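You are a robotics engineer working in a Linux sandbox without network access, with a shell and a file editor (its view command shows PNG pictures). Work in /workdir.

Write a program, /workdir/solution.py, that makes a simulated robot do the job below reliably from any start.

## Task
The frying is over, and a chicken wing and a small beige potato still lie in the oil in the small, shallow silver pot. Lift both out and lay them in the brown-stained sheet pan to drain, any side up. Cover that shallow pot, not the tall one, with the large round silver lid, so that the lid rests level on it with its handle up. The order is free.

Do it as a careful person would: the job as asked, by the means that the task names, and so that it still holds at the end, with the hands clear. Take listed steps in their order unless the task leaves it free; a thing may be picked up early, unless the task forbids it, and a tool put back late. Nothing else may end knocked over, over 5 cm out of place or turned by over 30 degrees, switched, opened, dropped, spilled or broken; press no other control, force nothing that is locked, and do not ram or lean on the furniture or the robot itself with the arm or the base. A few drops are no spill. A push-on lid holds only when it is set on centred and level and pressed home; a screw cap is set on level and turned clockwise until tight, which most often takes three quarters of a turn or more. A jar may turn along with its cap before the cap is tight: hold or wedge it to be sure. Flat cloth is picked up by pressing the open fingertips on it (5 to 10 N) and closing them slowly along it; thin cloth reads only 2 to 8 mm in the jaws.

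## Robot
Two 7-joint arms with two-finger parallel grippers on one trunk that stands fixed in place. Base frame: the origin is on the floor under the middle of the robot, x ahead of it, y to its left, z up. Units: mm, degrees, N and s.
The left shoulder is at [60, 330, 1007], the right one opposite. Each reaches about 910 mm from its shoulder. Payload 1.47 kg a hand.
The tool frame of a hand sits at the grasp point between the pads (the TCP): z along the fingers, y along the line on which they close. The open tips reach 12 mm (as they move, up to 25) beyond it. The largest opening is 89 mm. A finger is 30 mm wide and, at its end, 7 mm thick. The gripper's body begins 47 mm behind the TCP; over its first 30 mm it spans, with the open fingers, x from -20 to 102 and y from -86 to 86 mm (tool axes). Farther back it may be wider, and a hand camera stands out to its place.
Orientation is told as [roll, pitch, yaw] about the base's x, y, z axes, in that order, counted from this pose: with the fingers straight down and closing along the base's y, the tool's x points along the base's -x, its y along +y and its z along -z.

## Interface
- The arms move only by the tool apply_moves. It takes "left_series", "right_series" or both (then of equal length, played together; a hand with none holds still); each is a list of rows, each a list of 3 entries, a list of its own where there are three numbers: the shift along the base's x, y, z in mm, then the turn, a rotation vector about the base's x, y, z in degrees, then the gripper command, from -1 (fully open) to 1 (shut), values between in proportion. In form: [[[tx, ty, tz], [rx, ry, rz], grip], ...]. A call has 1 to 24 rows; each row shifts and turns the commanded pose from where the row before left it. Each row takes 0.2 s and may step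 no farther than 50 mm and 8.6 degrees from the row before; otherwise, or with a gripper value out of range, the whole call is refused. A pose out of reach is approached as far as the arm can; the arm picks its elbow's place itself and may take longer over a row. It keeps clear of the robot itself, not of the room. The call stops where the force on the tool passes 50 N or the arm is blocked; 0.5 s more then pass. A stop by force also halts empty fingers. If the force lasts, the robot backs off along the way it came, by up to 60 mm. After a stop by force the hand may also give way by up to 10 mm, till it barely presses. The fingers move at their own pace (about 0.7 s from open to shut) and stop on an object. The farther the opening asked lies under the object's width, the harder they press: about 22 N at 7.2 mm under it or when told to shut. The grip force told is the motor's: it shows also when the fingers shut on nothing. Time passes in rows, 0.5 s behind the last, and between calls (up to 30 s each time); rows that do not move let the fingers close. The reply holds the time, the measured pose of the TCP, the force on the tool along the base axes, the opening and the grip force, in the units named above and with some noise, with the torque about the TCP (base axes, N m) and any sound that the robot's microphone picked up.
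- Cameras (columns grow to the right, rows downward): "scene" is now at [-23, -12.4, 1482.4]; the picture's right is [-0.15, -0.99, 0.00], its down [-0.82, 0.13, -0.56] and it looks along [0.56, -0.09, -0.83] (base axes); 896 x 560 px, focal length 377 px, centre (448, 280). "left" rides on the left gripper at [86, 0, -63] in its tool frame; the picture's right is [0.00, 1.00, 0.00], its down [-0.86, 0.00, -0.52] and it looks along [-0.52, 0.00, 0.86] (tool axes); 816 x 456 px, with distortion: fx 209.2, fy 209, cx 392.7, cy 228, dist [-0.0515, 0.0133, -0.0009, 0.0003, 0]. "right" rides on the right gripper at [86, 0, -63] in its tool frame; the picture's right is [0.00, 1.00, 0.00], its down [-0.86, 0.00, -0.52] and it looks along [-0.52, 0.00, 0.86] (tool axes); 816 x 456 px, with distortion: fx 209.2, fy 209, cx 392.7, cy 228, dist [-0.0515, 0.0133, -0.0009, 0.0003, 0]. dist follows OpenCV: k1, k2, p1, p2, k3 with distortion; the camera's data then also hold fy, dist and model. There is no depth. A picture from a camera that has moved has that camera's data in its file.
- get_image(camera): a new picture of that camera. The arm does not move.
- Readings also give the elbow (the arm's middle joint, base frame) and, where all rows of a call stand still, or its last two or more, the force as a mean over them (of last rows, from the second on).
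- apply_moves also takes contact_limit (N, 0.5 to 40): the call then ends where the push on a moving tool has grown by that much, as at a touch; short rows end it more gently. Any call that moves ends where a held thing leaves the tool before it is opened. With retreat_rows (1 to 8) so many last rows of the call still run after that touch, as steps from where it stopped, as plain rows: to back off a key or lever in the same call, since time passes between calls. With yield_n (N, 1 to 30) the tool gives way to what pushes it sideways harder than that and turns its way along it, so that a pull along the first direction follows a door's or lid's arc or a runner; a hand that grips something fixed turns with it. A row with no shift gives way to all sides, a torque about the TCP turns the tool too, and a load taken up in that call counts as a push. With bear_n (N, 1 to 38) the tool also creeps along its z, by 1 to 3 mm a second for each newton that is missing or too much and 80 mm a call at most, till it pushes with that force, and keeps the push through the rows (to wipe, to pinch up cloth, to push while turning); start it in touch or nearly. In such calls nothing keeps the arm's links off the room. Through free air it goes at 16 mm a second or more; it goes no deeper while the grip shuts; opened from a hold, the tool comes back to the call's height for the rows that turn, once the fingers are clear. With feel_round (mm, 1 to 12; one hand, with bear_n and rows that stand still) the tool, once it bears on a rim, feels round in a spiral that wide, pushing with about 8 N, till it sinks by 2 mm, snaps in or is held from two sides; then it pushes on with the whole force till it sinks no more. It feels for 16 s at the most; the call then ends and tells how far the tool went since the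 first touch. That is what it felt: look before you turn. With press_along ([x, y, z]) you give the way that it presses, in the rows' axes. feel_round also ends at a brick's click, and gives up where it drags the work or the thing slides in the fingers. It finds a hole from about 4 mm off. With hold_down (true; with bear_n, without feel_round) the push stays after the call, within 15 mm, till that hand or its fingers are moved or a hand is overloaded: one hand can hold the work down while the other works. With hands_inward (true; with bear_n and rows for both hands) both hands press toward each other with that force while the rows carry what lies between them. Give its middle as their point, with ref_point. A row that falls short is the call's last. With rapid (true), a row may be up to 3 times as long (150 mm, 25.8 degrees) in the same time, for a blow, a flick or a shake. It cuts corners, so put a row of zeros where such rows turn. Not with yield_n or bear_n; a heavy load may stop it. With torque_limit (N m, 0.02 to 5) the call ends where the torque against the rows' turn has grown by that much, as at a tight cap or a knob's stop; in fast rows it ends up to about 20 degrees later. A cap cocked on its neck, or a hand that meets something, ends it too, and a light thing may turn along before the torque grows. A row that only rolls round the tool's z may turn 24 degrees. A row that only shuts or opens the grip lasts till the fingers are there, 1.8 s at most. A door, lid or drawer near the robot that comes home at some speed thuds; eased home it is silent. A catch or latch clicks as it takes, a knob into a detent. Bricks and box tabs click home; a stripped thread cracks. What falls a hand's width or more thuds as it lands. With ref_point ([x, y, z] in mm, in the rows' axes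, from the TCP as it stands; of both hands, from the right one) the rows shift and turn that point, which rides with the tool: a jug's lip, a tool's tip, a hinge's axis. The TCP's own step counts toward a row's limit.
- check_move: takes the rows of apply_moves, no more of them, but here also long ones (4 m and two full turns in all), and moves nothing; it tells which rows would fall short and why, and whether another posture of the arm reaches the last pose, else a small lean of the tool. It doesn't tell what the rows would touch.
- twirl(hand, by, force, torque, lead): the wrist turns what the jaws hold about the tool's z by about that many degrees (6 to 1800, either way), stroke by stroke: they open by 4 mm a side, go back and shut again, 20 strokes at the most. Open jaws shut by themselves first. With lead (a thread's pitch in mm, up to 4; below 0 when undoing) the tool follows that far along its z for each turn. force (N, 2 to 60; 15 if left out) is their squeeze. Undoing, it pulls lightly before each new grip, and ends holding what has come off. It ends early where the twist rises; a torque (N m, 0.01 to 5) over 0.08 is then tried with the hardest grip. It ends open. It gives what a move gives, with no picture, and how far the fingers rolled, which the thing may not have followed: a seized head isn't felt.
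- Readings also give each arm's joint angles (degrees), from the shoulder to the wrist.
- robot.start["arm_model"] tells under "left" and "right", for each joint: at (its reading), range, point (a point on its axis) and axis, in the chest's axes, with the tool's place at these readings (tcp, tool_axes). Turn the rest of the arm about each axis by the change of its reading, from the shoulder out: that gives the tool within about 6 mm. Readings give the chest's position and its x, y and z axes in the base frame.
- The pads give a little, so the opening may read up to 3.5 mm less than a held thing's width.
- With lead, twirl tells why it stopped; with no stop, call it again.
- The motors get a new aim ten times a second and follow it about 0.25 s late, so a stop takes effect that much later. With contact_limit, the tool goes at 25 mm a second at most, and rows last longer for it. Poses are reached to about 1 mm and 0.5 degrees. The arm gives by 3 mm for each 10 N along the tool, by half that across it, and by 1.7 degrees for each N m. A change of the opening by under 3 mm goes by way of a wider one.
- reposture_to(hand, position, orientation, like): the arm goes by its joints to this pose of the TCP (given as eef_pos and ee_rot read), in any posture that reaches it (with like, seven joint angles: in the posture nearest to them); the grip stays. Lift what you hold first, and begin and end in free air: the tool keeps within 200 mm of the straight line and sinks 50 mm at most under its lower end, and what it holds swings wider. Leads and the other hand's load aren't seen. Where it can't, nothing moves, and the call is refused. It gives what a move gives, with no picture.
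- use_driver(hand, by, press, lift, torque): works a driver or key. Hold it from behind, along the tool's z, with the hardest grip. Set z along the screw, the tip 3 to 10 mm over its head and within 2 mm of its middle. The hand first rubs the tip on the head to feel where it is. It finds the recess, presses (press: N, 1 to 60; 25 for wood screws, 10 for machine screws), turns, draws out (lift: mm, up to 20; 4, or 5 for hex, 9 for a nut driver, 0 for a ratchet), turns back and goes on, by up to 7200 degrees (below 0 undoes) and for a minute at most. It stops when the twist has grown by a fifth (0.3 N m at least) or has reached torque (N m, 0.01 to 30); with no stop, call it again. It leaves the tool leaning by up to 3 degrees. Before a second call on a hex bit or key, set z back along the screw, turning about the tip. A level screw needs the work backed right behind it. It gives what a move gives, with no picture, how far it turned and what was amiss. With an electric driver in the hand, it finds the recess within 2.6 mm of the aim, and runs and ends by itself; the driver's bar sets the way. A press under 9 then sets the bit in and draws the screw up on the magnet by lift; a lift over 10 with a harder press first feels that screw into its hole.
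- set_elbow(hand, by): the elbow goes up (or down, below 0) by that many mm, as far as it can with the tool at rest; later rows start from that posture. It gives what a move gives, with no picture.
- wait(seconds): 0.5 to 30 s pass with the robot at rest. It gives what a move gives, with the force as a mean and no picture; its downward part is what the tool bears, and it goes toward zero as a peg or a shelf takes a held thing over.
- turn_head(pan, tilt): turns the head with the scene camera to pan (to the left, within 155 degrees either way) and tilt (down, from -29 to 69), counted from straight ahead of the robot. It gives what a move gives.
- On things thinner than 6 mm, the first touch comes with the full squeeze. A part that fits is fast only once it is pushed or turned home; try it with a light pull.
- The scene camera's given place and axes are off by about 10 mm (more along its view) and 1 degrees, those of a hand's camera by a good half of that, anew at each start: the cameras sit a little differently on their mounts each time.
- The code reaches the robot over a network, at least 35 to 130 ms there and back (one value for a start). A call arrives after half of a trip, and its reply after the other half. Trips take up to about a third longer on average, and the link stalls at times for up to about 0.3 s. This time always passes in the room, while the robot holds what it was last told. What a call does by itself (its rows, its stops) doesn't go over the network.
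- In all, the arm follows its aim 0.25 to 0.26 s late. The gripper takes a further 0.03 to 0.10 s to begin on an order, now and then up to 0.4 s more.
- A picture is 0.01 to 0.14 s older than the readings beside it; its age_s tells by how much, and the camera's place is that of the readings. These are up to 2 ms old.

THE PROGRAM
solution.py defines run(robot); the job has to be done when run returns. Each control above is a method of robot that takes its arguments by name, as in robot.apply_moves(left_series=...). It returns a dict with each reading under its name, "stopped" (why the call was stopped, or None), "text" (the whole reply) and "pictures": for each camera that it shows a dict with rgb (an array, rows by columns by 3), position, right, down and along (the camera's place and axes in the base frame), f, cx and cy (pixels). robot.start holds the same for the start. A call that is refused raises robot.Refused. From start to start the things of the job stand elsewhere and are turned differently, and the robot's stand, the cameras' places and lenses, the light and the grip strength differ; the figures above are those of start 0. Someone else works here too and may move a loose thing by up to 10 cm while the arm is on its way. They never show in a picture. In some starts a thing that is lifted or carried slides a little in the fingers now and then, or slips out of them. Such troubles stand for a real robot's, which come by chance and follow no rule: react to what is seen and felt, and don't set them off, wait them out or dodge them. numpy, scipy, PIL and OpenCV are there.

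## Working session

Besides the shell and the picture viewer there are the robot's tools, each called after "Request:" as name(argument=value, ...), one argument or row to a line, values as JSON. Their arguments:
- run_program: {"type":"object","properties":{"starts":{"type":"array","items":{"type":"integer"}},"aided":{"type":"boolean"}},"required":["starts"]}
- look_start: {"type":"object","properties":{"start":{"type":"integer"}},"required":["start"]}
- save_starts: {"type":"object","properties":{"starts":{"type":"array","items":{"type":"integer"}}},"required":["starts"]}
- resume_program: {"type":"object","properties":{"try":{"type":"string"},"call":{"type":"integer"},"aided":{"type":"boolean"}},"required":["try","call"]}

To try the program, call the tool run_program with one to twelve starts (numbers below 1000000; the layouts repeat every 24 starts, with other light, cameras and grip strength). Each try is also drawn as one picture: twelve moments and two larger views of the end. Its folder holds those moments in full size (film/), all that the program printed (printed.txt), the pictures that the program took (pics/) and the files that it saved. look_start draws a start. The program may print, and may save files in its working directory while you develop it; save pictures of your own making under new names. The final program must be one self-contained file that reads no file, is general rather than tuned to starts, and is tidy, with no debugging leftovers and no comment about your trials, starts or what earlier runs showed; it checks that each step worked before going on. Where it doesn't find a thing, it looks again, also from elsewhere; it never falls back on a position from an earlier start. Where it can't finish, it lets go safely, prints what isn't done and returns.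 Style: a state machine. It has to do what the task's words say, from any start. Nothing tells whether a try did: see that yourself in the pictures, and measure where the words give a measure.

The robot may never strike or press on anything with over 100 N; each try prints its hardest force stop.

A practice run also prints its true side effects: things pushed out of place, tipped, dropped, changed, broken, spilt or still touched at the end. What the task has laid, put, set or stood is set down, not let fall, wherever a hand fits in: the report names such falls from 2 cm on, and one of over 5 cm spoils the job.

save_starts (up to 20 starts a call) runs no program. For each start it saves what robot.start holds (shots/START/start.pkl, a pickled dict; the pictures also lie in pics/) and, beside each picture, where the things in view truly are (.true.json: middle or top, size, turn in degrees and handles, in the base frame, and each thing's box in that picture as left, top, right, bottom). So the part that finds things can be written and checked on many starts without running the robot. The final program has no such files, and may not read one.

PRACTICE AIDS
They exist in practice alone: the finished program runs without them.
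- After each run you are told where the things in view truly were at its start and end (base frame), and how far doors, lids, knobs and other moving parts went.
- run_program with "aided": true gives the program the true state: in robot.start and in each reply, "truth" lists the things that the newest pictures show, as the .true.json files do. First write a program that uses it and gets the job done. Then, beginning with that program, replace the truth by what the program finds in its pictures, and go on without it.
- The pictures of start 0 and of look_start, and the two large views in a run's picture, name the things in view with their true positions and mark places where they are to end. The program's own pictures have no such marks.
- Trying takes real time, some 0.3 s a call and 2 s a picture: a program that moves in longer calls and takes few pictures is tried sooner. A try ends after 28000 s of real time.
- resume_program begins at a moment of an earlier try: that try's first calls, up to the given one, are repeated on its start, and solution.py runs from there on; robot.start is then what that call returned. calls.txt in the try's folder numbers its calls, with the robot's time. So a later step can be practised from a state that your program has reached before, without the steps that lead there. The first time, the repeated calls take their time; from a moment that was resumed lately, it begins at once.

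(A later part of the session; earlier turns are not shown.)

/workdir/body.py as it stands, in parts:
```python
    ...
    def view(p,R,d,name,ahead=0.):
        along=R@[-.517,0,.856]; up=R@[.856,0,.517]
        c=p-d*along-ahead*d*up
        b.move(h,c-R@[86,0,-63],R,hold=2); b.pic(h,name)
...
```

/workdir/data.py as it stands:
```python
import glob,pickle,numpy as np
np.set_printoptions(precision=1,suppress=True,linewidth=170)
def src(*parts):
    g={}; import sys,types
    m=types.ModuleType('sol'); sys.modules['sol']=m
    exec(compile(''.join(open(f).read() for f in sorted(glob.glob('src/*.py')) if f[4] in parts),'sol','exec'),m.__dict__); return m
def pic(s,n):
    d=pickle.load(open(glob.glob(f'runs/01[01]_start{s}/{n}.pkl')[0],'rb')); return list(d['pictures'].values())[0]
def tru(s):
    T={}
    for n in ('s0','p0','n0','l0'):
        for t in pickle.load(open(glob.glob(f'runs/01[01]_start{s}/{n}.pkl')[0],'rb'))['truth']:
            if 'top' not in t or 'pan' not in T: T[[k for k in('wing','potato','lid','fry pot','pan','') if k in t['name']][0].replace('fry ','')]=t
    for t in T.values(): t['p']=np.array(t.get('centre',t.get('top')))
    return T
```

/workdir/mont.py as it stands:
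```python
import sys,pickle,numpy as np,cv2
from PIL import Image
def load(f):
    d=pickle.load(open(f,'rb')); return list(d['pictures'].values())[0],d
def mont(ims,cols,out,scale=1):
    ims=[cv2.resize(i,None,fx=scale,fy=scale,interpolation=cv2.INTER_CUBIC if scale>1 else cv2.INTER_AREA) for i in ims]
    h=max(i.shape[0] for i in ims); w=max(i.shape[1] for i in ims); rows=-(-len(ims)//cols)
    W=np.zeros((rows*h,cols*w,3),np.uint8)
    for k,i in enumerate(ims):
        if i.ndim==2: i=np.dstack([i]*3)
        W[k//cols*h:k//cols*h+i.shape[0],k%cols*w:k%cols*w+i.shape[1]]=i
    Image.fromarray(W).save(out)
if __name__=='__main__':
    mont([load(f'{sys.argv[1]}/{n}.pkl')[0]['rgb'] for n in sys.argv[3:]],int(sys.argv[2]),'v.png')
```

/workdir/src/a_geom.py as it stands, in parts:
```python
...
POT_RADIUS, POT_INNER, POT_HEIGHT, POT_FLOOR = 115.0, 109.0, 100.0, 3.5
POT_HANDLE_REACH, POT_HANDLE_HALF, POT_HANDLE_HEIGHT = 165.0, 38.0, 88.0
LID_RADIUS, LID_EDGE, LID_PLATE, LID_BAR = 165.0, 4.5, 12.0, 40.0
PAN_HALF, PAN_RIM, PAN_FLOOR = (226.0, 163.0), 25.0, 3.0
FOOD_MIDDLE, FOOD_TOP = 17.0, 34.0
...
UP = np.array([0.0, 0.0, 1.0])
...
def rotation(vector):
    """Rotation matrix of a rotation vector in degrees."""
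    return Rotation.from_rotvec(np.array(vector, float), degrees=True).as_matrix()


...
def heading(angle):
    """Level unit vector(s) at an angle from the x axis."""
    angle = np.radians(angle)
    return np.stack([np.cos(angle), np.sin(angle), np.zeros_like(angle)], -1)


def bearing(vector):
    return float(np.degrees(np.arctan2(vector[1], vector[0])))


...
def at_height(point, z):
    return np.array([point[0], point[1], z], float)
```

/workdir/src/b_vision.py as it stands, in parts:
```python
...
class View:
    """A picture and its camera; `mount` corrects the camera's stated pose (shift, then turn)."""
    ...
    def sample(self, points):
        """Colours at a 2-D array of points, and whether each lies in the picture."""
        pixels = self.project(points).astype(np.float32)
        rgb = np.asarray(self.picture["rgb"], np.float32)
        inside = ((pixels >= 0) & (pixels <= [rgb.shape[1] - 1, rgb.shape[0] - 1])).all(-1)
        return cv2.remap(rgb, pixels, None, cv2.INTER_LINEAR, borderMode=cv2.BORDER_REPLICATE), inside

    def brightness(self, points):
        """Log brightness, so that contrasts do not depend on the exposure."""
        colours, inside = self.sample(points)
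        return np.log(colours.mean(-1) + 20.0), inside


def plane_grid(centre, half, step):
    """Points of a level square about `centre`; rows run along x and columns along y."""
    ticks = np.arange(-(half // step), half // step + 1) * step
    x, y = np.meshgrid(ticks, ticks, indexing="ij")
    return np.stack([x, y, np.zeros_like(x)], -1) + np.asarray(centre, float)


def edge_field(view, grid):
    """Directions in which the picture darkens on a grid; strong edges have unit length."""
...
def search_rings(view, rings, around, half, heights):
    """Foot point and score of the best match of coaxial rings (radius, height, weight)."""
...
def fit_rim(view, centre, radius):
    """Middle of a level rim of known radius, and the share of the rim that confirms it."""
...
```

View /workdir/v.png

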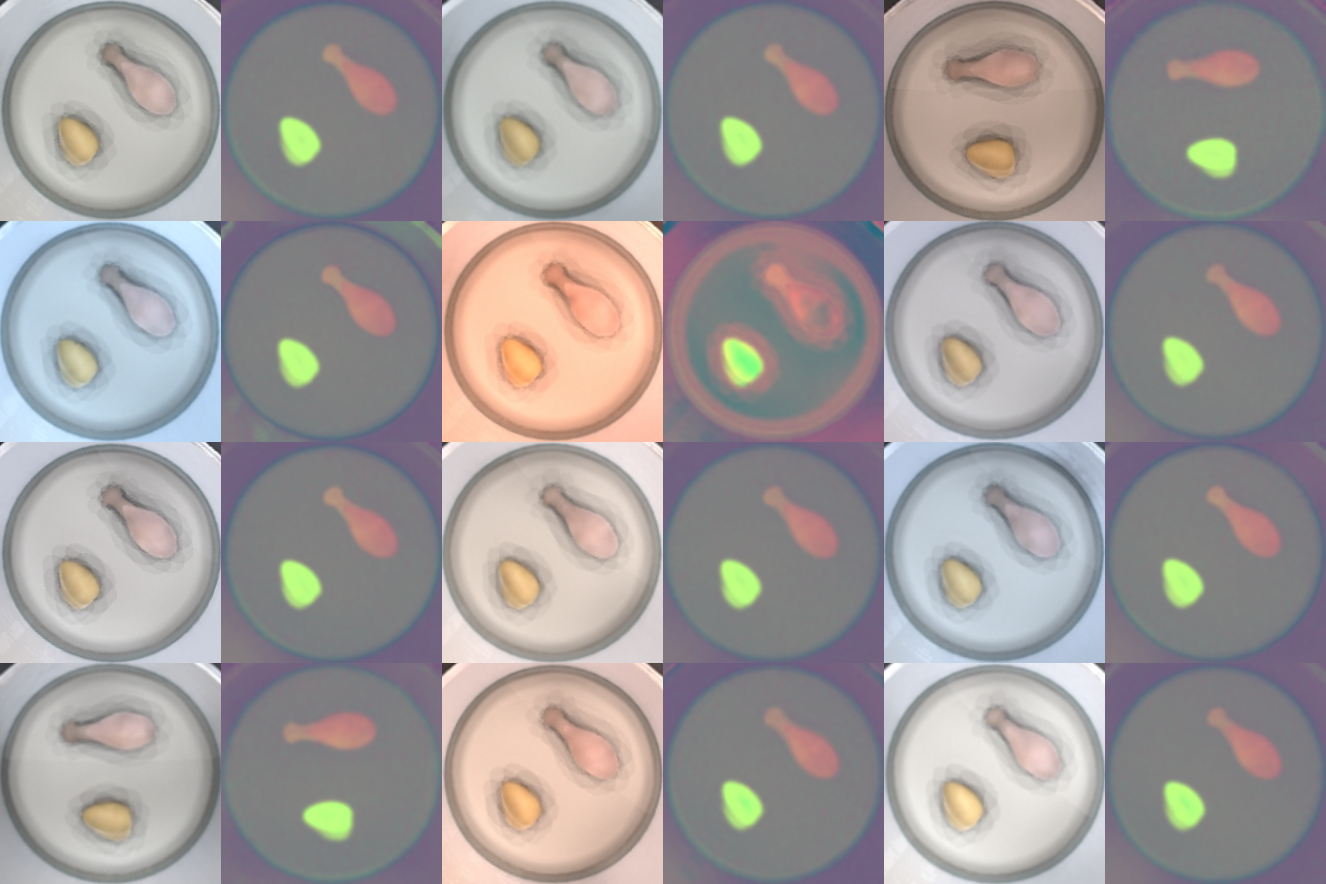

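```bash
cd /workdir; cat > src/c_find.py <<'E'
def tint(colours):
    """Log ratios red to green and green to blue, which shade and exposure leave alone."""
    level = np.log(np.asarray(colours, np.float32) + 8.0)
    return level[..., :2] - level[..., 1:]


def white_point(pictures):
    """Tint of grey things: most bright, unclipped pixels show concrete or bare metal."""
    pixels = np.concatenate([np.asarray(p["rgb"])[::4, ::4].reshape(-1, 3) for p in pictures])
    return np.median(tint(pixels[(pixels.mean(1) > 90) & (pixels.max(1) < 250)]), 0)


def find_pot(view, around, half, heights):
    """Foot point of the shallow pot from a distant view, or None."""
    rings = [(POT_RADIUS, POT_HEIGHT, 1.0), (POT_RADIUS - 2, 2.0, 0.6)]
    foot, score = search_rings(view, rings, around, half, heights)
    return foot if score > 0.7 else None


def measure_rim(view, foot, half, radius, height):
    """Foot point of a round thing near `foot` from a close view of its rim, or None."""
    heights = foot[2] + np.array([-12.0, 0.0, 12.0])
    rough, _ = search_rings(view, [(radius, height, 1.0)], foot, half, heights)
    centre, share = fit_rim(view, rough + height * UP, radius)
    return centre - height * UP if share > 0.5 else None


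def pot_handle_bearing(view, pot):
    """Direction of the line through the pot's two handles, which are brighter than the table."""
    angles = np.arange(0.0, 360.0, 2.0)
    radii = np.arange(POT_HANDLE_REACH - 14, POT_HANDLE_REACH + 3, 2.0)
    level, _ = view.brightness(pot + POT_HANDLE_HEIGHT * UP + heading(angles)[:, None] * radii[:, None])
    ridge = ndimage.uniform_filter1d(level.max(1) - level[:, [0, -1]].max(1), 13, mode="wrap")
    return float(angles[np.argmax(ridge[:90] + ridge[90:])])


def find_lid(view, around, half):
    """Foot point of the lid from a distant view, or None."""
    rings = [(LID_RADIUS, LID_EDGE, 1.0), (LID_DOME_TOP, LID_PLATE, 0.5), (LID_DOME_FOOT, LID_EDGE, -0.5)]
    foot, score = search_rings(view, rings, around, half, [around[2]])
    return foot if score > 0.4 else None


def lid_bar_bearing(view, lid):
    """Direction of the lid's handle, whose two feet are the only marks on the smooth plate."""
    grid = plane_grid(lid + (LID_PLATE + 3) * UP, 90, 1.5)
    level, _ = view.brightness(grid)
    marks = np.abs(cv2.GaussianBlur(level, (0, 0), 1.0) - cv2.medianBlur(level, 5)) + np.linalg.norm(
        np.stack(np.gradient(cv2.GaussianBlur(level, (0, 0), 1.0)), -1), axis=-1)
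    marks = cv2.GaussianBlur(marks, (0, 0), 3.5)
    angles = np.arange(0.0, 360.0, 1.0)
    spots = (len(grid) - 1) / 2 + heading(angles)[:, :2].T * LID_FOOT / 1.5
    ring = ndimage.map_coordinates(marks, spots, order=1)
    return float(np.argmax(ring[:180] + ring[180:]))


@dataclass
class Pan:
    centre: np.ndarray
    yaw: float

    def local(self, points):
        """Coordinates along and across the pan."""
        return (np.asarray(points) - self.centre) @ heading(np.array([self.yaw, self.yaw + 90.0])).T

    def margin(self, points):
        """How far points lie inside the pan's outer edge."""
        return (np.array(PAN_HALF) - np.abs(self.local(points))).min(-1)


def find_pan(view, white, around, half):
    """The pan as a bright rectangular rim round a brown patch, or None."""
    step = 5.0
    grid = plane_grid(around + PAN_RIM * UP, half + 280, step)
    colours, inside = view.sample(grid)
    shade = tint(colours) - white
    brown = (inside & (shade[..., 0] > 0.15) & (shade[..., 1] > 0.05)).astype(np.float32)
    field = edge_field(view, grid)
    offsets = plane_grid(np.zeros(3), 300, step)
    within = np.abs(grid[..., :2] - around[:2]).max(-1) <= half
    best = (None, 0.0)
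    for yaw in np.arange(0.0, 180.0, 3.0):
        depth = Pan(np.zeros(3), yaw).margin(offsets)
        ridge = np.exp(-0.5 * (depth / step) ** 2)
        outward = -np.stack(np.gradient(depth, step), -1) * (ridge / ridge.sum())[..., None]
        floor, border = depth > 20, (depth < 10) & (depth > -20)
        kernels = [(brown, floor / floor.sum() - border / border.sum())]
        kernels += [(field[..., i], outward[..., i]) for i in (0, 1)]
        score = within * sum(cv2.filter2D(image, -1, kernel.astype(np.float32), borderType=cv2.BORDER_CONSTANT)
                             for image, kernel in kernels)
        index = np.unravel_index(score.argmax(), score.shape)
        if score[index] > best[1]:
            best = (Pan(grid[index] - PAN_RIM * UP, yaw), score[index])
    return best


@dataclass
class Piece:
    """A piece of food: the middle of its thickest part, its long axis and its outline."""
    name: str
    core: np.ndarray
    axis: np.ndarray
    outline: np.ndarray


def food_masks(colours, white):
    red, yellow = np.moveaxis(cv2.GaussianBlur(tint(colours) - white, (0, 0), 1.2).astype(np.float32), -1, 0)
    potato = (yellow > 0.17) & (red > 0.03) & (red < 0.25)
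    wing = (red > 0.07) & (red < 0.25) & (yellow < 0.13) & ~ndimage.binary_dilation(potato, iterations=3)
    return {"potato": potato, "wing": wing}


def find_food(view, white, centre, half, allowed):
    """Pieces lying on the level of `centre` where `allowed(points)` holds, by name."""
    grid = plane_grid(centre + FOOD_MIDDLE * UP, half, 1.0)
    colours, inside = view.sample(grid)
    usable = inside & allowed(grid) & (colours.mean(-1) > 70)
    pieces = {}
    for name, mask in food_masks(colours, white).items():
        mask = ndimage.binary_fill_holes(ndimage.binary_opening(mask & usable, iterations=2))
        depth = ndimage.distance_transform_edt(mask)
        if depth.max() < 9:
            continue
        labels, _ = ndimage.label(mask)
        blob = labels == labels.flat[depth.argmax()]
        points = grid[blob]
        axis = np.linalg.eigh(np.cov(points.T))[1][:, -1]
        core = grid[blob & (depth > 0.8 * depth.max())].mean(0)
        pieces[name] = Piece(name, core, axis, grid[blob & (depth < 1.2)])
        pieces[name].depth = depth.max(); pieces[name].area = blob.sum()
    return pieces


E
sed -i 's/^PAN_HALF/LID_DOME_FOOT, LID_DOME_TOP, LID_FOOT = 150.0, 136.0, 52.0\nPAN_HALF/' src/a_geom.py
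cat > t4.py <<'E'
from data import *
import time
m=src('a','b','c'); M=pickle.load(open('mounts.pkl','rb'))
for s in range(24):
    T=tru(s); W=m.white_point([pic(s,f'p{i}') for i in range(4)]); h=m.View(pic(s,'s0')); o=np.array([500,0,751.])
    l,sc=m.search_rings(h,[(165,4.5,1),(136,12,.5),(150,4.5,-.5)],o,800,[751.])
    v=m.View(pic(s,'l0'),M[s]); lf=m.measure_rim(v,l,130,165,4.5); 
    lt=m.at_height(T['lid']['p'],752); pt=m.at_height(T['pot']['p'],752); nt=m.at_height(T['pan']['p'],752)
    bar=(m.lid_bar_bearing(v,lf)-T['lid']['yaw']+90)%180-90
    t=time.time(); p,ps=m.find_pan(h,m.white_point([h.picture]),o,800); t=time.time()-t
    q,qs=m.find_pan(m.View(pic(s,'n0'),M[s]),W,p.centre,130)
    hb=(m.pot_handle_bearing(m.View(pic(s,'p0'),M[s]),pt)-T['pot']['yaw']+90)%180-90
    print(s,'lid',(l-lt)[:2],round(sc,2),lf-lt,bar,'pan',(p.centre-nt)[:2],(p.yaw-T['pan']['yaw'])%180-90,round(ps,2),round(t,1),(q.centre-nt)[:2],(q.yaw-T['pan']['yaw'])%180-90,round(qs,2),'h',hb,'W',(100*(m.white_point([pic(s,'l0')])-W)).round())
E
python t4.py
```

```text
0 lid [12.  2.] 1.2 [-2.4  0.1 -0.5] 11.0 pan [12.  0.] 2.0 0.94 1.0 [-8.  5.] -1.0 1.25 h 5.0 W [ 0. -1.]
1 lid [  1. -17.] 1.02 [-1.2 -1.3  0.1] -6.0 pan [ -9. -11.] 2.0 1.12 1.0 [-4.  4.] -1.0 1.27 h -1.0 W [-0. -1.]
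2 lid [18. -5.] 0.46 [-1.8 -1.1  0.2] 1.0 pan [-8. 25.] 2.0 0.87 1.0 [-8.  5.] -1.0 1.24 h 7.0 W [ 0. -1.]
3 lid [37. -3.] 0.51 [-1.8 -0.  -0.9] -7.0 pan [22. 40.] -1.0 0.91 1.2 [-8.  5.] -1.0 1.23 h 7.0 W [-0. -1.]
4 lid [14. -1.] 0.93 [-1.6 -0.3  0.9] 3.0 pan [22. -3.] 2.0 0.64 1.2 [-8. -3.] -1.0 1.28 h 0.0 W [-1. -1.]
5 lid [11. -2.] 1.18 [-1.9  0.1 -0.8] 7.0 pan [-24.  24.] 2.0 1.14 1.2 [-4.  4.] -1.0 1.25 h 1.0 W [-1. -1.]
6 lid [-13. -24.] 1.18 [-0.8 -2.  -0.3] 7.0 pan [-54.   4.] 2.0 1.1 1.3 [-9.  4.] -1.0 1.25 h 1.0 W [ 0. -1.]
7 lid [16.  9.] 1.03 [-0.4 -0.5  1.1] -9.0 pan [-23.  40.] 2.0 0.91 1.3 [-8.  5.] -1.0 1.27 h 7.0 W [1. 0.]
8 lid [ 9. -1.] 0.68 [-2.   0.2  0.4] 7.0 pan [-28.  30.] 2.0 0.97 1.3 [-8.  5.] -1.0 1.22 h 65.0 W [-0. -1.]
9 lid [5. 8.] 0.89 [-1.5 -0.8  0.1] 8.0 pan [-28.  30.] 2.0 0.9 1.2 [-8.  5.] -1.0 1.23 h 7.0 W [1. 0.]
10 lid [33.  2.] 0.5 [-2.2 -1.3 -0.7] 1.0 pan [21. 44.] -1.0 0.92 1.2 [-9.  4.] -1.0 1.27 h 1.0 W [-0. -1.]
11 lid [ 0. -4.] 1.16 [-2.8  0.1  1.8] -2.0 pan [-19.   4.] 2.0 1.19 1.3 [-9.  4.] -1.0 1.27 h -1.0 W [-0. -1.]
12 lid [12. 16.] 0.94 [-0.5  0.5  0.6] 2.0 pan [-28.  50.] 2.0 0.94 1.4 [-8.  5.] -1.0 1.25 h 1.0 W [ 0. -1.]
13 lid [-5. 12.] 0.84 [-0.9  0.2  1.9] 10.0 pan [-33.  40.] 2.0 0.88 1.2 [-8.  5.] 2.0 1.25 h 5.0 W [ 1. -0.]
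14 lid [-12.  -3.] 1.03 [-1.2 -1.8  0.3] -8.0 pan [-12. -43.] 1.0 1.14 1.2 [ 23. -33.] -2.0 1.27 h -15.0 W [-0. -1.]
15 lid [16. 14.] 1.12 [-0.8 -1.4 -0.3] 0.0 pan [11. 19.] 2.0 1.03 1.3 [-9.  4.] -1.0 1.26 h 1.0 W [ 0. -0.]
16 lid [11. -1.] 1.06 [-0.8 -1.4 -0.1] -5.0 pan [1. 4.] 2.0 1.1 1.3 [-4.  4.] -1.0 1.27 h 1.0 W [ 0. -0.]
17 lid [12.  7.] 1.18 [-1.7  0.  -0.5] -8.0 pan [1. 9.] -1.0 1.19 1.2 [-9.  4.] -1.0 1.25 h 1.0 W [ 0. -1.]
18 lid [-4. -1.] 1.05 [-1.4  0.2  1.6] -4.0 pan [-18. -18.] 2.0 0.5 1.3 [-8. -3.] -1.0 1.29 h 0.0 W [-1. -2.]
19 lid [-4. -1.] 1.32 [-0.5 -0.8 -0.8] 7.0 pan [-19.   4.] -1.0 1.14 1.3 [-4.  4.] -1.0 1.26 h 1.0 W [-0. -1.]
20 lid [-21. -25.] 1.17 [-0.4  0.3 -1.6] -5.0 pan [-29. -31.] -1.0 1.23 1.2 [-4.  4.] -1.0 1.25 h 1.0 W [-0. -0.]
21 lid [-4.  2.] 0.5 [-1.8 -1.8 -0.6] 5.0 pan [-39.  44.] 2.0 1.12 1.2 [-9.  4.] -1.0 1.26 h -19.0 W [ 0. -1.]
22 lid [14. -9.] 1.2 [-0.6 -0.1  0.5] 4.0 pan [-24.  19.] 2.0 1.17 1.2 [-4.  4.] 2.0 1.26 h 17.0 W [ 0. -0.]Traceback (most recent call last):
  File "/workdir/t4.py", line 9, in <module>
    bar=(m.lid_bar_bearing(v,lf)-T['lid']['yaw']+90)%180-90
         ~~~~~~~~~~~~~~~~~^^^^^^
  File "sol", line 240, in lid_bar_bearing
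TypeError: unsupported operand type(s) for +: 'NoneType' and 'float'
```

```bash
cd /workdir; cat > t5.py <<'E'
from data import *
from mont import mont
import cv2
m=src('a','b','c'); M=pickle.load(open('mounts.pkl','rb'))
ims=[]
for s in (0,4,14):
    T=tru(s); v=m.View(pic(s,'n0'),M[s]); c=m.at_height(T['pan']['p'],777)
    g=m.plane_grid(np.zeros(3),280,1.0)@m.rotation([0,0,T['pan']['yaw']]).T+c; im=v.sample(g)[0].astype(np.uint8).copy()
    for a in (-1,1):
        for b in range(-200,201,20): cv2.circle(im,(280+b,280+a*163),1,(0,255,0),-1)
        for b in range(-140,141,20): cv2.circle(im,(280+a*226,280+b),1,(0,255,0),-1)
    ims.append(im)
for s in (0,8,14):
    T=tru(s); v=m.View(pic(s,'p0'),M[s]); c=m.at_height(T['pot']['p'],840)
    g=m.plane_grid(np.zeros(3),200,.75)@m.rotation([0,0,T['pot']['yaw']]).T+c; im=v.sample(g)[0].astype(np.uint8).copy()
    cv2.circle(im,(266,266),220,(0,255,0),1); ims.append(im)
mont(ims,3,'v.png')
E
python t5.py
```

```text
(no output)
```

View /workdir/v.png

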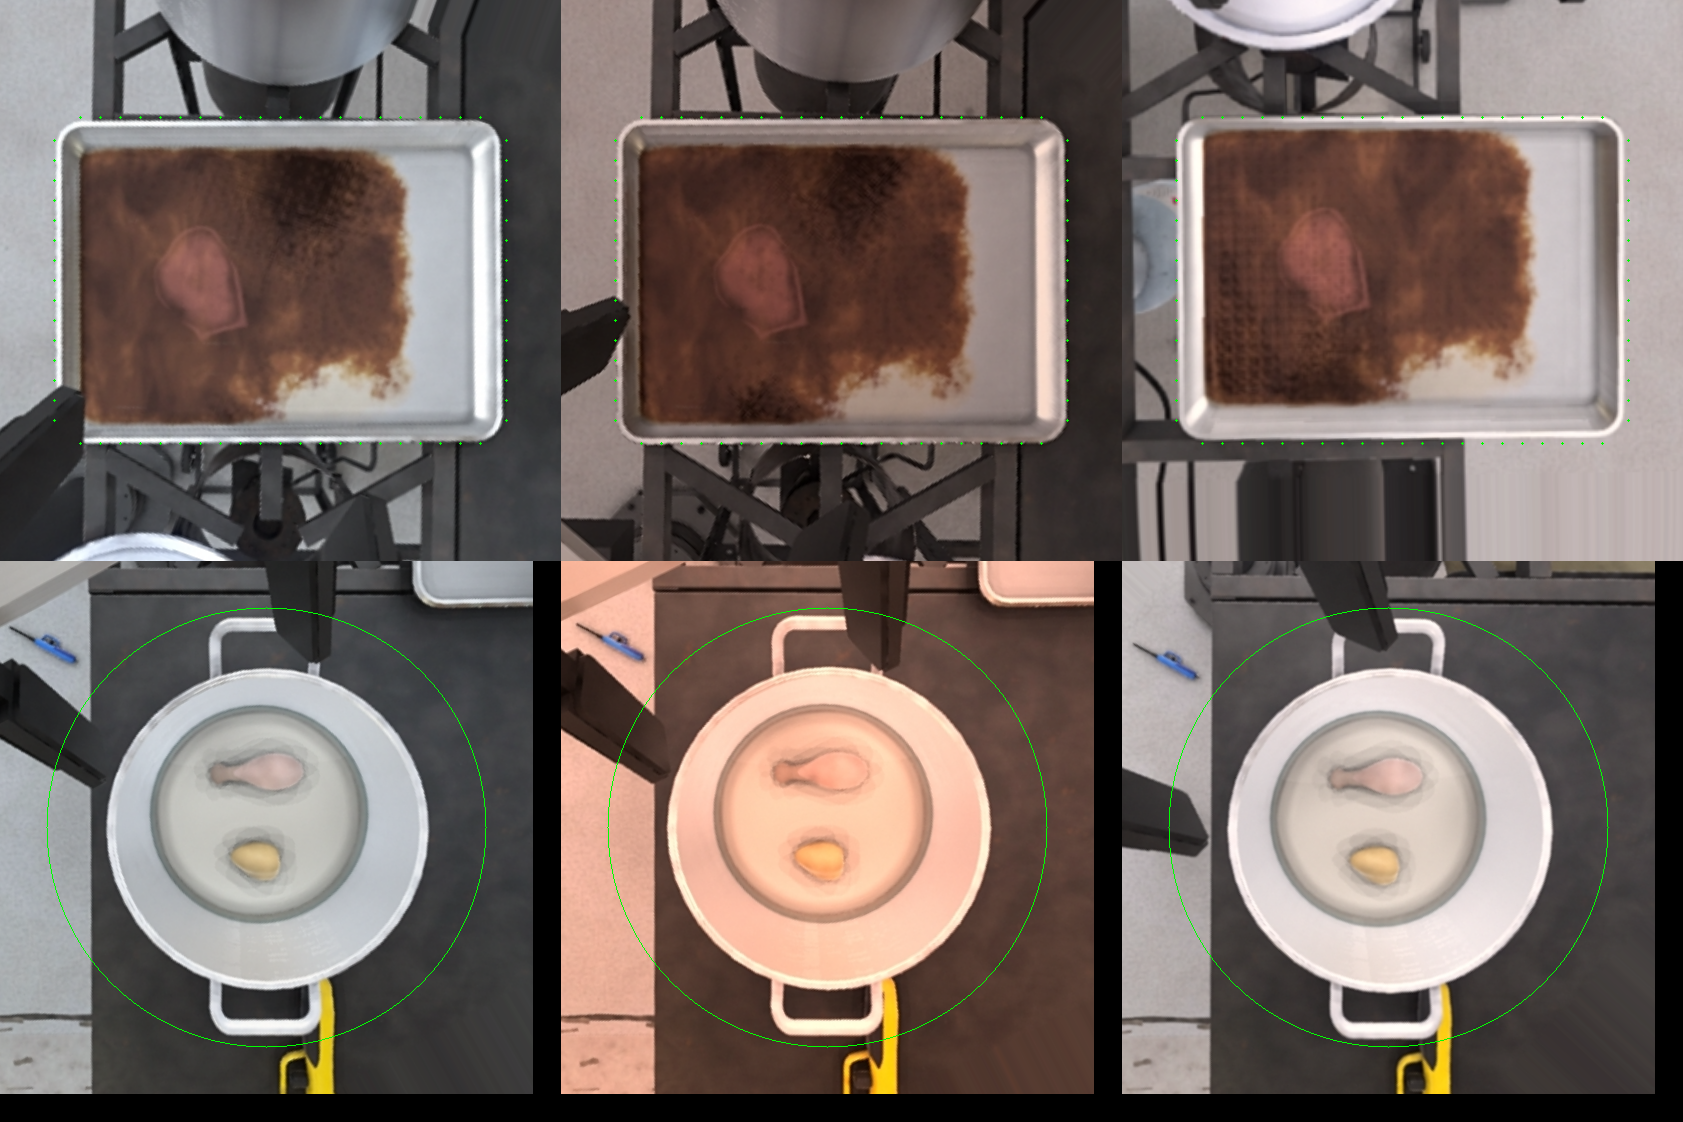

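```bash
cd /workdir; python - <<'E'
import re
f='src/c_find.py'; s=open(f).read()
a=s.index('def pot_handle_bearing'); b=s.index('@dataclass\nclass Pan')
s=s[:a]+'''def pot_handle_bearing(view, pot):
    """Direction of the line through the pot's handles: two bright loops round dark holes."""
    bars = [(152, y) for y in range(-30, 31, 6)] + [(x, y) for x in range(122, 147, 6) for y in (-37, 37)]
    holes = [(134, y) for y in range(-20, 21, 5)]
    angles = np.arange(0.0, 360.0, 2.0)
    frames = np.stack([heading(angles), heading(angles + 90)], 1)
    bright, dark = (view.brightness(pot + POT_HANDLE_HEIGHT * UP + np.array(spots) @ frames)[0].mean(1)
                    for spots in (bars, holes))
    return float(angles[np.argmax((bright - dark).reshape(2, -1).sum(0))])


def find_lid(view, around, half):
    """Foot point of the lid from a distant view, or None."""
    rings = [(LID_RADIUS, LID_EDGE, 1.0), (LID_DOME_TOP, LID_PLATE, 0.5), (LID_DOME_FOOT, LID_EDGE, -0.5)]
    foot, score = search_rings(view, rings, around, half, around[2] + np.arange(-36.0, 37.0, 12.0))
    return at_height(foot, around[2]),score


def lid_bar_bearing(view, lid):
    """Direction of the lid's bar handle, the only straight line on the smooth plate."""
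    grid = plane_grid(lid + (LID_BAR - 10) * UP, 45, 1.0)
    level, _ = view.brightness(grid)
    along_x, along_y = np.gradient(cv2.GaussianBlur(level, (0, 0), 1.2))
    middle = np.linalg.norm((grid - lid)[..., :2], axis=-1) < 28
    doubled = np.sum((along_x + 1j * along_y)[middle] ** 2)
    return float(np.degrees(np.angle(doubled)) / 2 + 90)


'''+s[b:]
s=s.replace('''        floor, border = depth > 20, (depth < 10) & (depth > -20)
        kernels = [(brown, floor / floor.sum() - border / border.sum())]
''','''        kernels = [(brown, 0.5 * (depth > 70) / np.sum(depth > 70))]
''')
open(f,'w').write(s)
f='src/a_geom.py'; s=open(f).read()
s=s.replace('(226.0, 163.0)','(222.0, 160.0)').replace(', LID_FOOT = 150.0, 136.0, 52.0',' = 150.0, 136.0'); open(f,'w').write(s)
s=open('t4.py').read().replace("m.search_rings(h,[(165,4.5,1),(136,12,.5),(150,4.5,-.5)],o,800,[751.])","m.find_lid(h,o,800)").replace(",'W',(100*(m.white_point([pic(s,'l0')])-W)).round()","").replace("lf-lt,bar","lf-lt,round(bar,1)"); open('t4.py','w').write(s)
E
python t4.py
```

```text
0 lid [8. 6.] 1.33 [-2.4  0.1 -0.5] 0.1 pan [42.  0.] -1.0 0.78 1.0 [-8.  5.] -1.0 0.99 h 1.0
1 lid [ -3. -17.] 1.2 [-1.2 -1.3  0.1] -1.1 pan [  1. -26.] 2.0 0.89 1.0 [-9.  4.] -1.0 0.96 h -1.0
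2 lid [2. 3.] 1.13 [-1.8 -1.1  0.2] -0.2 pan [42.  0.] -1.0 0.87 1.0 [-8.  5.] -1.0 0.98 h 1.0
3 lid [1. 9.] 1.34 [-1.8 -0.  -0.9] -0.1 pan [62.  5.] -1.0 0.85 1.0 [-8.  5.] -1.0 0.98 h 1.0
4 lid [-2. -9.] 1.2 [-1.6 -0.3  0.9] 1.0 pan [27. -8.] 2.0 0.6 0.9 [-8. -3.] -1.0 0.94 h 0.0
5 lid [ 3. -2.] 1.33 [-1.9  0.1 -0.8] 1.1 pan [ 21. -16.] -1.0 0.87 1.0 [-9.  4.] -1.0 0.98 h -1.0
6 lid [-21. -24.] 1.33 [-0.8 -2.  -0.3] 0.7 pan [ -9. -36.] 2.0 0.91 1.0 [-9.  4.] -1.0 0.99 h -1.0
7 lid [8. 9.] 1.11 [-0.4 -0.5  1.1] -0.8 pan [37. 15.] -1.0 0.78 0.9 [-8.  5.] -1.0 1.0 h 1.0
8 lid [-7.  3.] 0.94 [-2.   0.2  0.4] 1.5 pan [27.  5.] -1.0 0.79 0.9 [-8.  5.] -1.0 0.96 h 1.0
9 lid [-3.  8.] 1.18 [-1.5 -0.8  0.1] -0.8 pan [32.  0.] -4.0 0.83 0.9 [-8.  5.] -1.0 0.96 h 1.0
10 lid [-7.  2.] 1.22 [-2.2 -1.3 -0.7] -1.4 pan [61.  9.] -1.0 0.82 0.9 [-9.  4.] -1.0 1.02 h -1.0
11 lid [ 0. -4.] 1.16 [-2.8  0.1  1.8] -1.5 pan [-49.  29.] 2.0 0.85 1.0 [-9.  4.] -1.0 0.97 h -1.0
12 lid [ 4. 20.] 1.03 [-0.5  0.5  0.6] 7.8 pan [27. 20.] -1.0 0.78 1.0 [-8.  5.] -1.0 1.0 h 1.0
13 lid [-17.  20.] 1.3 [-0.9  0.2  1.9] 0.3 pan [22. 15.] -1.0 0.87 1.0 [-8.  5.] 2.0 0.97 h 1.0
14 lid [-4. -3.] 1.25 [-1.2 -1.8  0.3] 0.6 pan [-12. -43.] 1.0 0.98 1.0 [ 23. -33.] -2.0 0.98 h -1.0
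15 lid [12. 18.] 1.26 [-0.8 -1.4 -0.3] -1.0 pan [36. 19.] -1.0 0.79 1.0 [-9.  4.] -1.0 0.99 h -1.0
16 lid [3. 3.] 1.19 [-0.8 -1.4 -0.1] -1.0 pan [11. -6.] 2.0 0.83 1.0 [-9.  4.] -1.0 0.96 h -1.0
17 lid [12.  7.] 1.18 [-1.7  0.  -0.5] -1.2 pan [-24.  34.] -1.0 0.83 1.0 [-9.  4.] -1.0 0.96 h -1.0
18 lid [4. 3.] 1.16 [-1.4  0.2  1.6] -0.5 pan [-13. -18.] 2.0 0.51 1.0 [-8. -3.] -1.0 0.94 h 0.0
19 lid [-12.  -1.] 1.42 [-0.5 -0.8 -0.8] 0.6 pan [-49.  29.] 2.0 0.81 1.1 [-4.  4.] -1.0 0.96 h 1.0
20 lid [-25. -21.] 1.34 [-0.4  0.3 -1.6] 0.6 pan [-59.  -1.] -1.0 0.91 1.0 [-4.  4.] -1.0 0.95 h 1.0
21 lid [-16.  10.] 1.15 [-1.8 -1.8 -0.6] -0.6 pan [11. 14.] -1.0 0.9 1.0 [-9.  4.] -1.0 0.99 h 1.0
22 lid [ 6. -5.] 1.35 [-0.6 -0.1  0.5] -0.9 pan [ 21. -21.] 2.0 0.86 1.0 [-4.  4.] 2.0 0.94 h 1.0
23 lid [-3.  1.] 1.16 [-1.8  0.4  0.1] -1.6 pan [51. -1.] -1.0 0.83 1.0 [-9.  4.] -1.0 0.98 h -1.0
```

```bash
cd /workdir; python - <<'E'
f='src/c_find.py'; s=open(f).read()
a=s.index('def find_pan'); b=s.index('@dataclass\nclass Piece')
s=s[:a]+'''def find_pan(view, white, around, half):
    """The pan as a thin bright rectangle round a brown patch, or None."""
    step = 4.0
    grid = plane_grid(around + PAN_RIM * UP, half + 280, step)
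    colours, inside = view.sample(grid)
    shade = tint(colours) - white
    brown = (inside & (shade[..., 0] > 0.15) & (shade[..., 1] > 0.05)).astype(np.float32)
    ridge = cv2.morphologyEx(view.brightness(grid)[0], cv2.MORPH_TOPHAT, np.ones((5, 5)))
    ridge = inside * ridge / (ridge + 0.1)
    offsets = plane_grid(np.zeros(3), 290, step)
    within = np.abs(grid[..., :2] - around[:2]).max(-1) <= half
    best = (None, 0.0)
    for yaw in np.arange(0.0, 180.0, 2.0):
        depth = Pan(np.zeros(3), yaw).margin(offsets)
        parts = [(ridge, np.exp(-0.5 * ((depth - 4) / 3) ** 2), 1.0), (brown, depth > 70, 0.4)]
        score = within * sum(weight * cv2.filter2D(image, -1, (kernel / kernel.sum()).astype(np.float32))
                             for image, kernel, weight in parts)
        index = np.unravel_index(score.argmax(), score.shape)
        if score[index] > best[1]:
            best = (Pan(grid[index] - PAN_RIM * UP, yaw), score[index])
    return best


'''+s[b:]
open(f,'w').write(s)
E
cat > t4.py <<'E'
from data import *
import time
m=src('a','b','c'); M=pickle.load(open('mounts.pkl','rb'))
for s in range(24):
    T=tru(s); W=m.white_point([pic(s,f'p{i}') for i in range(4)]); h=m.View(pic(s,'s0')); o=np.array([500,0,751.])
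    nt=m.at_height(T['pan']['p'],752)
    t=time.time(); p,ps=m.find_pan(h,m.white_point([h.picture]),o,800); t=time.time()-t
    o=[]
    for n in('n0','o0'):
        q,qs=m.find_pan(m.View(pic(s,n),M[s]),W,p.centre,130); o+=[(q.centre-nt)[:2],(q.yaw-T['pan']['yaw'])%180-90,round(qs,2)]
    neg=m.find_pan(h,m.white_point([h.picture]),m.at_height(T['pot']['p'],752),200)[1]
    F=m.find_food(m.View(pic(s,'p0'),M[s]),W,m.at_height(T['pot']['p'],755),110,lambda g:np.linalg.norm((g-T['pot']['p'])[...,:2],axis=-1)<108)
    print(s,'pan',(p.centre-nt)[:2],(p.yaw-T['pan']['yaw'])%180-90,round(ps,2),*o,'neg',round(neg,2),*[(k[0],(f.core-T[k]['p'])[:2].round().tolist(),round((m.bearing(f.axis)-T[k]['yaw']+90)%180-90),round(f.depth),int(f.area)) for k,f in F.items()])
E
python t4.py
```

```text
0 pan [6. 0.] 0.0 0.78 [-14.  12.] 0.0 0.87 [-6. -4.] 0.0 0.86 neg 0.29 ('p', [-0.0, 7.0], -16, 17, 1324) ('w', [13.0, 12.0], 2, 18, 2198)
1 pan [-14. -10.] 0.0 0.84 [-6.  6.] 0.0 0.86 [-6. -6.] 0.0 0.84 neg 0.36 ('p', [2.0, 6.0], -17, 17, 1319) ('w', [15.0, 11.0], 2, 18, 2223)
2 pan [21. -9.] 0.0 0.76 [-15.  11.] 0.0 0.89 [-7. -5.] 0.0 0.83 neg 0.3 ('p', [-0.0, 5.0], -17, 18, 1350) ('w', [13.0, 11.0], 2, 18, 2136)
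3 pan [30. -4.] 0.0 0.72 [-6.  4.] 0.0 0.86 [-6. -4.] 0.0 0.83 neg 0.3 ('p', [1.0, 7.0], -16, 17, 1313) ('w', [15.0, 12.0], 1, 18, 2187)
4 pan [24. -6.] 1.0 0.36 [-12.  -2.] 1.0 0.86 [ 0. -2.] -1.0 0.74 neg 0.28 ('p', [-3.0, 5.0], -15, 18, 1363) ('w', [2.0, 18.0], 1, 19, 2286)
5 pan [ 2. -6.] 0.0 0.82 [-6.  6.] 0.0 0.88 [-6. -6.] 0.0 0.88 neg 0.42 ('p', [1.0, 7.0], -18, 18, 1353) ('w', [14.0, 12.0], 2, 18, 2102)
6 pan [-26. -22.] 0.0 0.85 [-14.  10.] 0.0 0.86 [ -6. -10.] 0.0 0.85 neg 0.36 ('p', [2.0, 5.0], -16, 17, 1323) ('w', [14.0, 10.0], 2, 18, 2183)
7 pan [ 5. 11.] 2.0 0.79 [-11.  11.] 0.0 0.9 [-7. -5.] 0.0 0.85 neg 0.31 ('p', [1.0, 8.0], -17, 18, 1370) ('w', [14.0, 13.0], 2, 18, 2247)
8 pan [-3.  3.] 2.0 0.79 [-11.  11.] 0.0 0.88 [-7. -5.] 0.0 0.82 neg 0.26 ('w', [-14.0, -16.0], -7, 10, 1032)
9 pan [-3.  3.] 0.0 0.79 [-11.  11.] 0.0 0.9 [-7. -5.] 0.0 0.84 neg 0.28 ('p', [0.0, 6.0], -17, 18, 1357) ('w', [13.0, 12.0], 2, 18, 2213)
10 pan [10. 14.] 0.0 0.7 [-10.  10.] 0.0 0.87 [ -2. -10.] 0.0 0.86 neg 0.35 ('p', [0.0, 6.0], -18, 17, 1306) ('w', [14.0, 11.0], 2, 18, 2211)
11 pan [-18.   2.] 2.0 0.83 [-6.  6.] 0.0 0.88 [-6. -6.] 0.0 0.85 neg 0.31 ('p', [1.0, 6.0], -16, 18, 1370) ('w', [14.0, 12.0], 2, 18, 2180)
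12 pan [-3. 23.] 2.0 0.79 [-11.  11.] 0.0 0.9 [-3. -5.] 0.0 0.83 neg 0.29 ('p', [1.0, 8.0], -16, 18, 1328) ('w', [14.0, 13.0], 2, 18, 2216)
13 pan [-11.  15.] 0.0 0.77 [-7.  7.] 0.0 0.88 [-7. -5.] 0.0 0.84 neg 0.35 ('p', [1.0, 7.0], -17, 18, 1340) ('w', [14.0, 12.0], 2, 18, 2220)
14 pan [-35. -16.] 4.0 0.73 [-3.  0.] 0.0 0.84 [  1. -12.] 0.0 0.81 neg 0.29 ('p', [1.0, 6.0], -18, 18, 1359) ('w', [14.0, 11.0], 2, 18, 2220)
15 pan [10. 18.] 0.0 0.8 [-10.  10.] 0.0 0.86 [-6. -6.] 0.0 0.87 neg 0.39 ('p', [2.0, 6.0], -17, 18, 1347) ('w', [15.0, 11.0], 2, 18, 2207)
16 pan [-2.  2.] 0.0 0.85 [-6.  6.] 0.0 0.89 [ -2. -10.] 0.0 0.86 neg 0.38 ('p', [1.0, 6.0], -18, 18, 1364) ('w', [14.0, 12.0], 2, 18, 2257)
17 pan [2. 6.] 0.0 0.84 [-6.  6.] 0.0 0.87 [ -6. -10.] 0.0 0.86 neg 0.4 ('p', [1.0, 6.0], -17, 18, 1368) ('w', [14.0, 12.0], 2, 18, 2210)
18 pan [ 144. -426.] 9.0 0.34 [ 140. -310.] 1.0 0.31 [  96. -394.] 45.0 0.28 neg 0.33 ('p', [-3.0, 5.0], -15, 18, 1349) ('w', [2.0, 18.0], 2, 18, 2235)
19 pan [-18.   2.] 0.0 0.83 [-6.  6.] 0.0 0.87 [-6. -6.] 0.0 0.87 neg 0.38 ('p', [2.0, 7.0], -17, 17, 1339) ('w', [15.0, 12.0], 2, 18, 2173)
20 pan [-30. -30.] -2.0 0.81 [-10.  10.] 0.0 0.88 [-6. -6.] 0.0 0.88 neg 0.37 ('p', [3.0, 7.0], -17, 18, 1346) ('w', [15.0, 12.0], 2, 18, 2181)
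21 pan [-18.  18.] 2.0 0.77 [-10.  10.] 0.0 0.88 [ -6. -10.] 0.0 0.89 neg 0.32 ('p', [1.0, 5.0], -17, 18, 1359) ('w', [14.0, 10.0], 2, 18, 2177)
22 pan [ 2. -6.] 0.0 0.8 [-6.  6.] 0.0 0.87 [-6. -6.] 0.0 0.88 neg 0.36 ('p', [3.0, 7.0], -18, 18, 1363) ('w', [15.0, 12.0], 2, 18, 2226)
23 pan [ 26. -10.] 2.0 0.72 [-6.  6.] 0.0 0.88 [-6. -6.] 0.0 0.86 neg 0.36 ('p', [1.0, 7.0], -17, 18, 1339) ('w', [14.0, 12.0], 2, 18, 2195)
```

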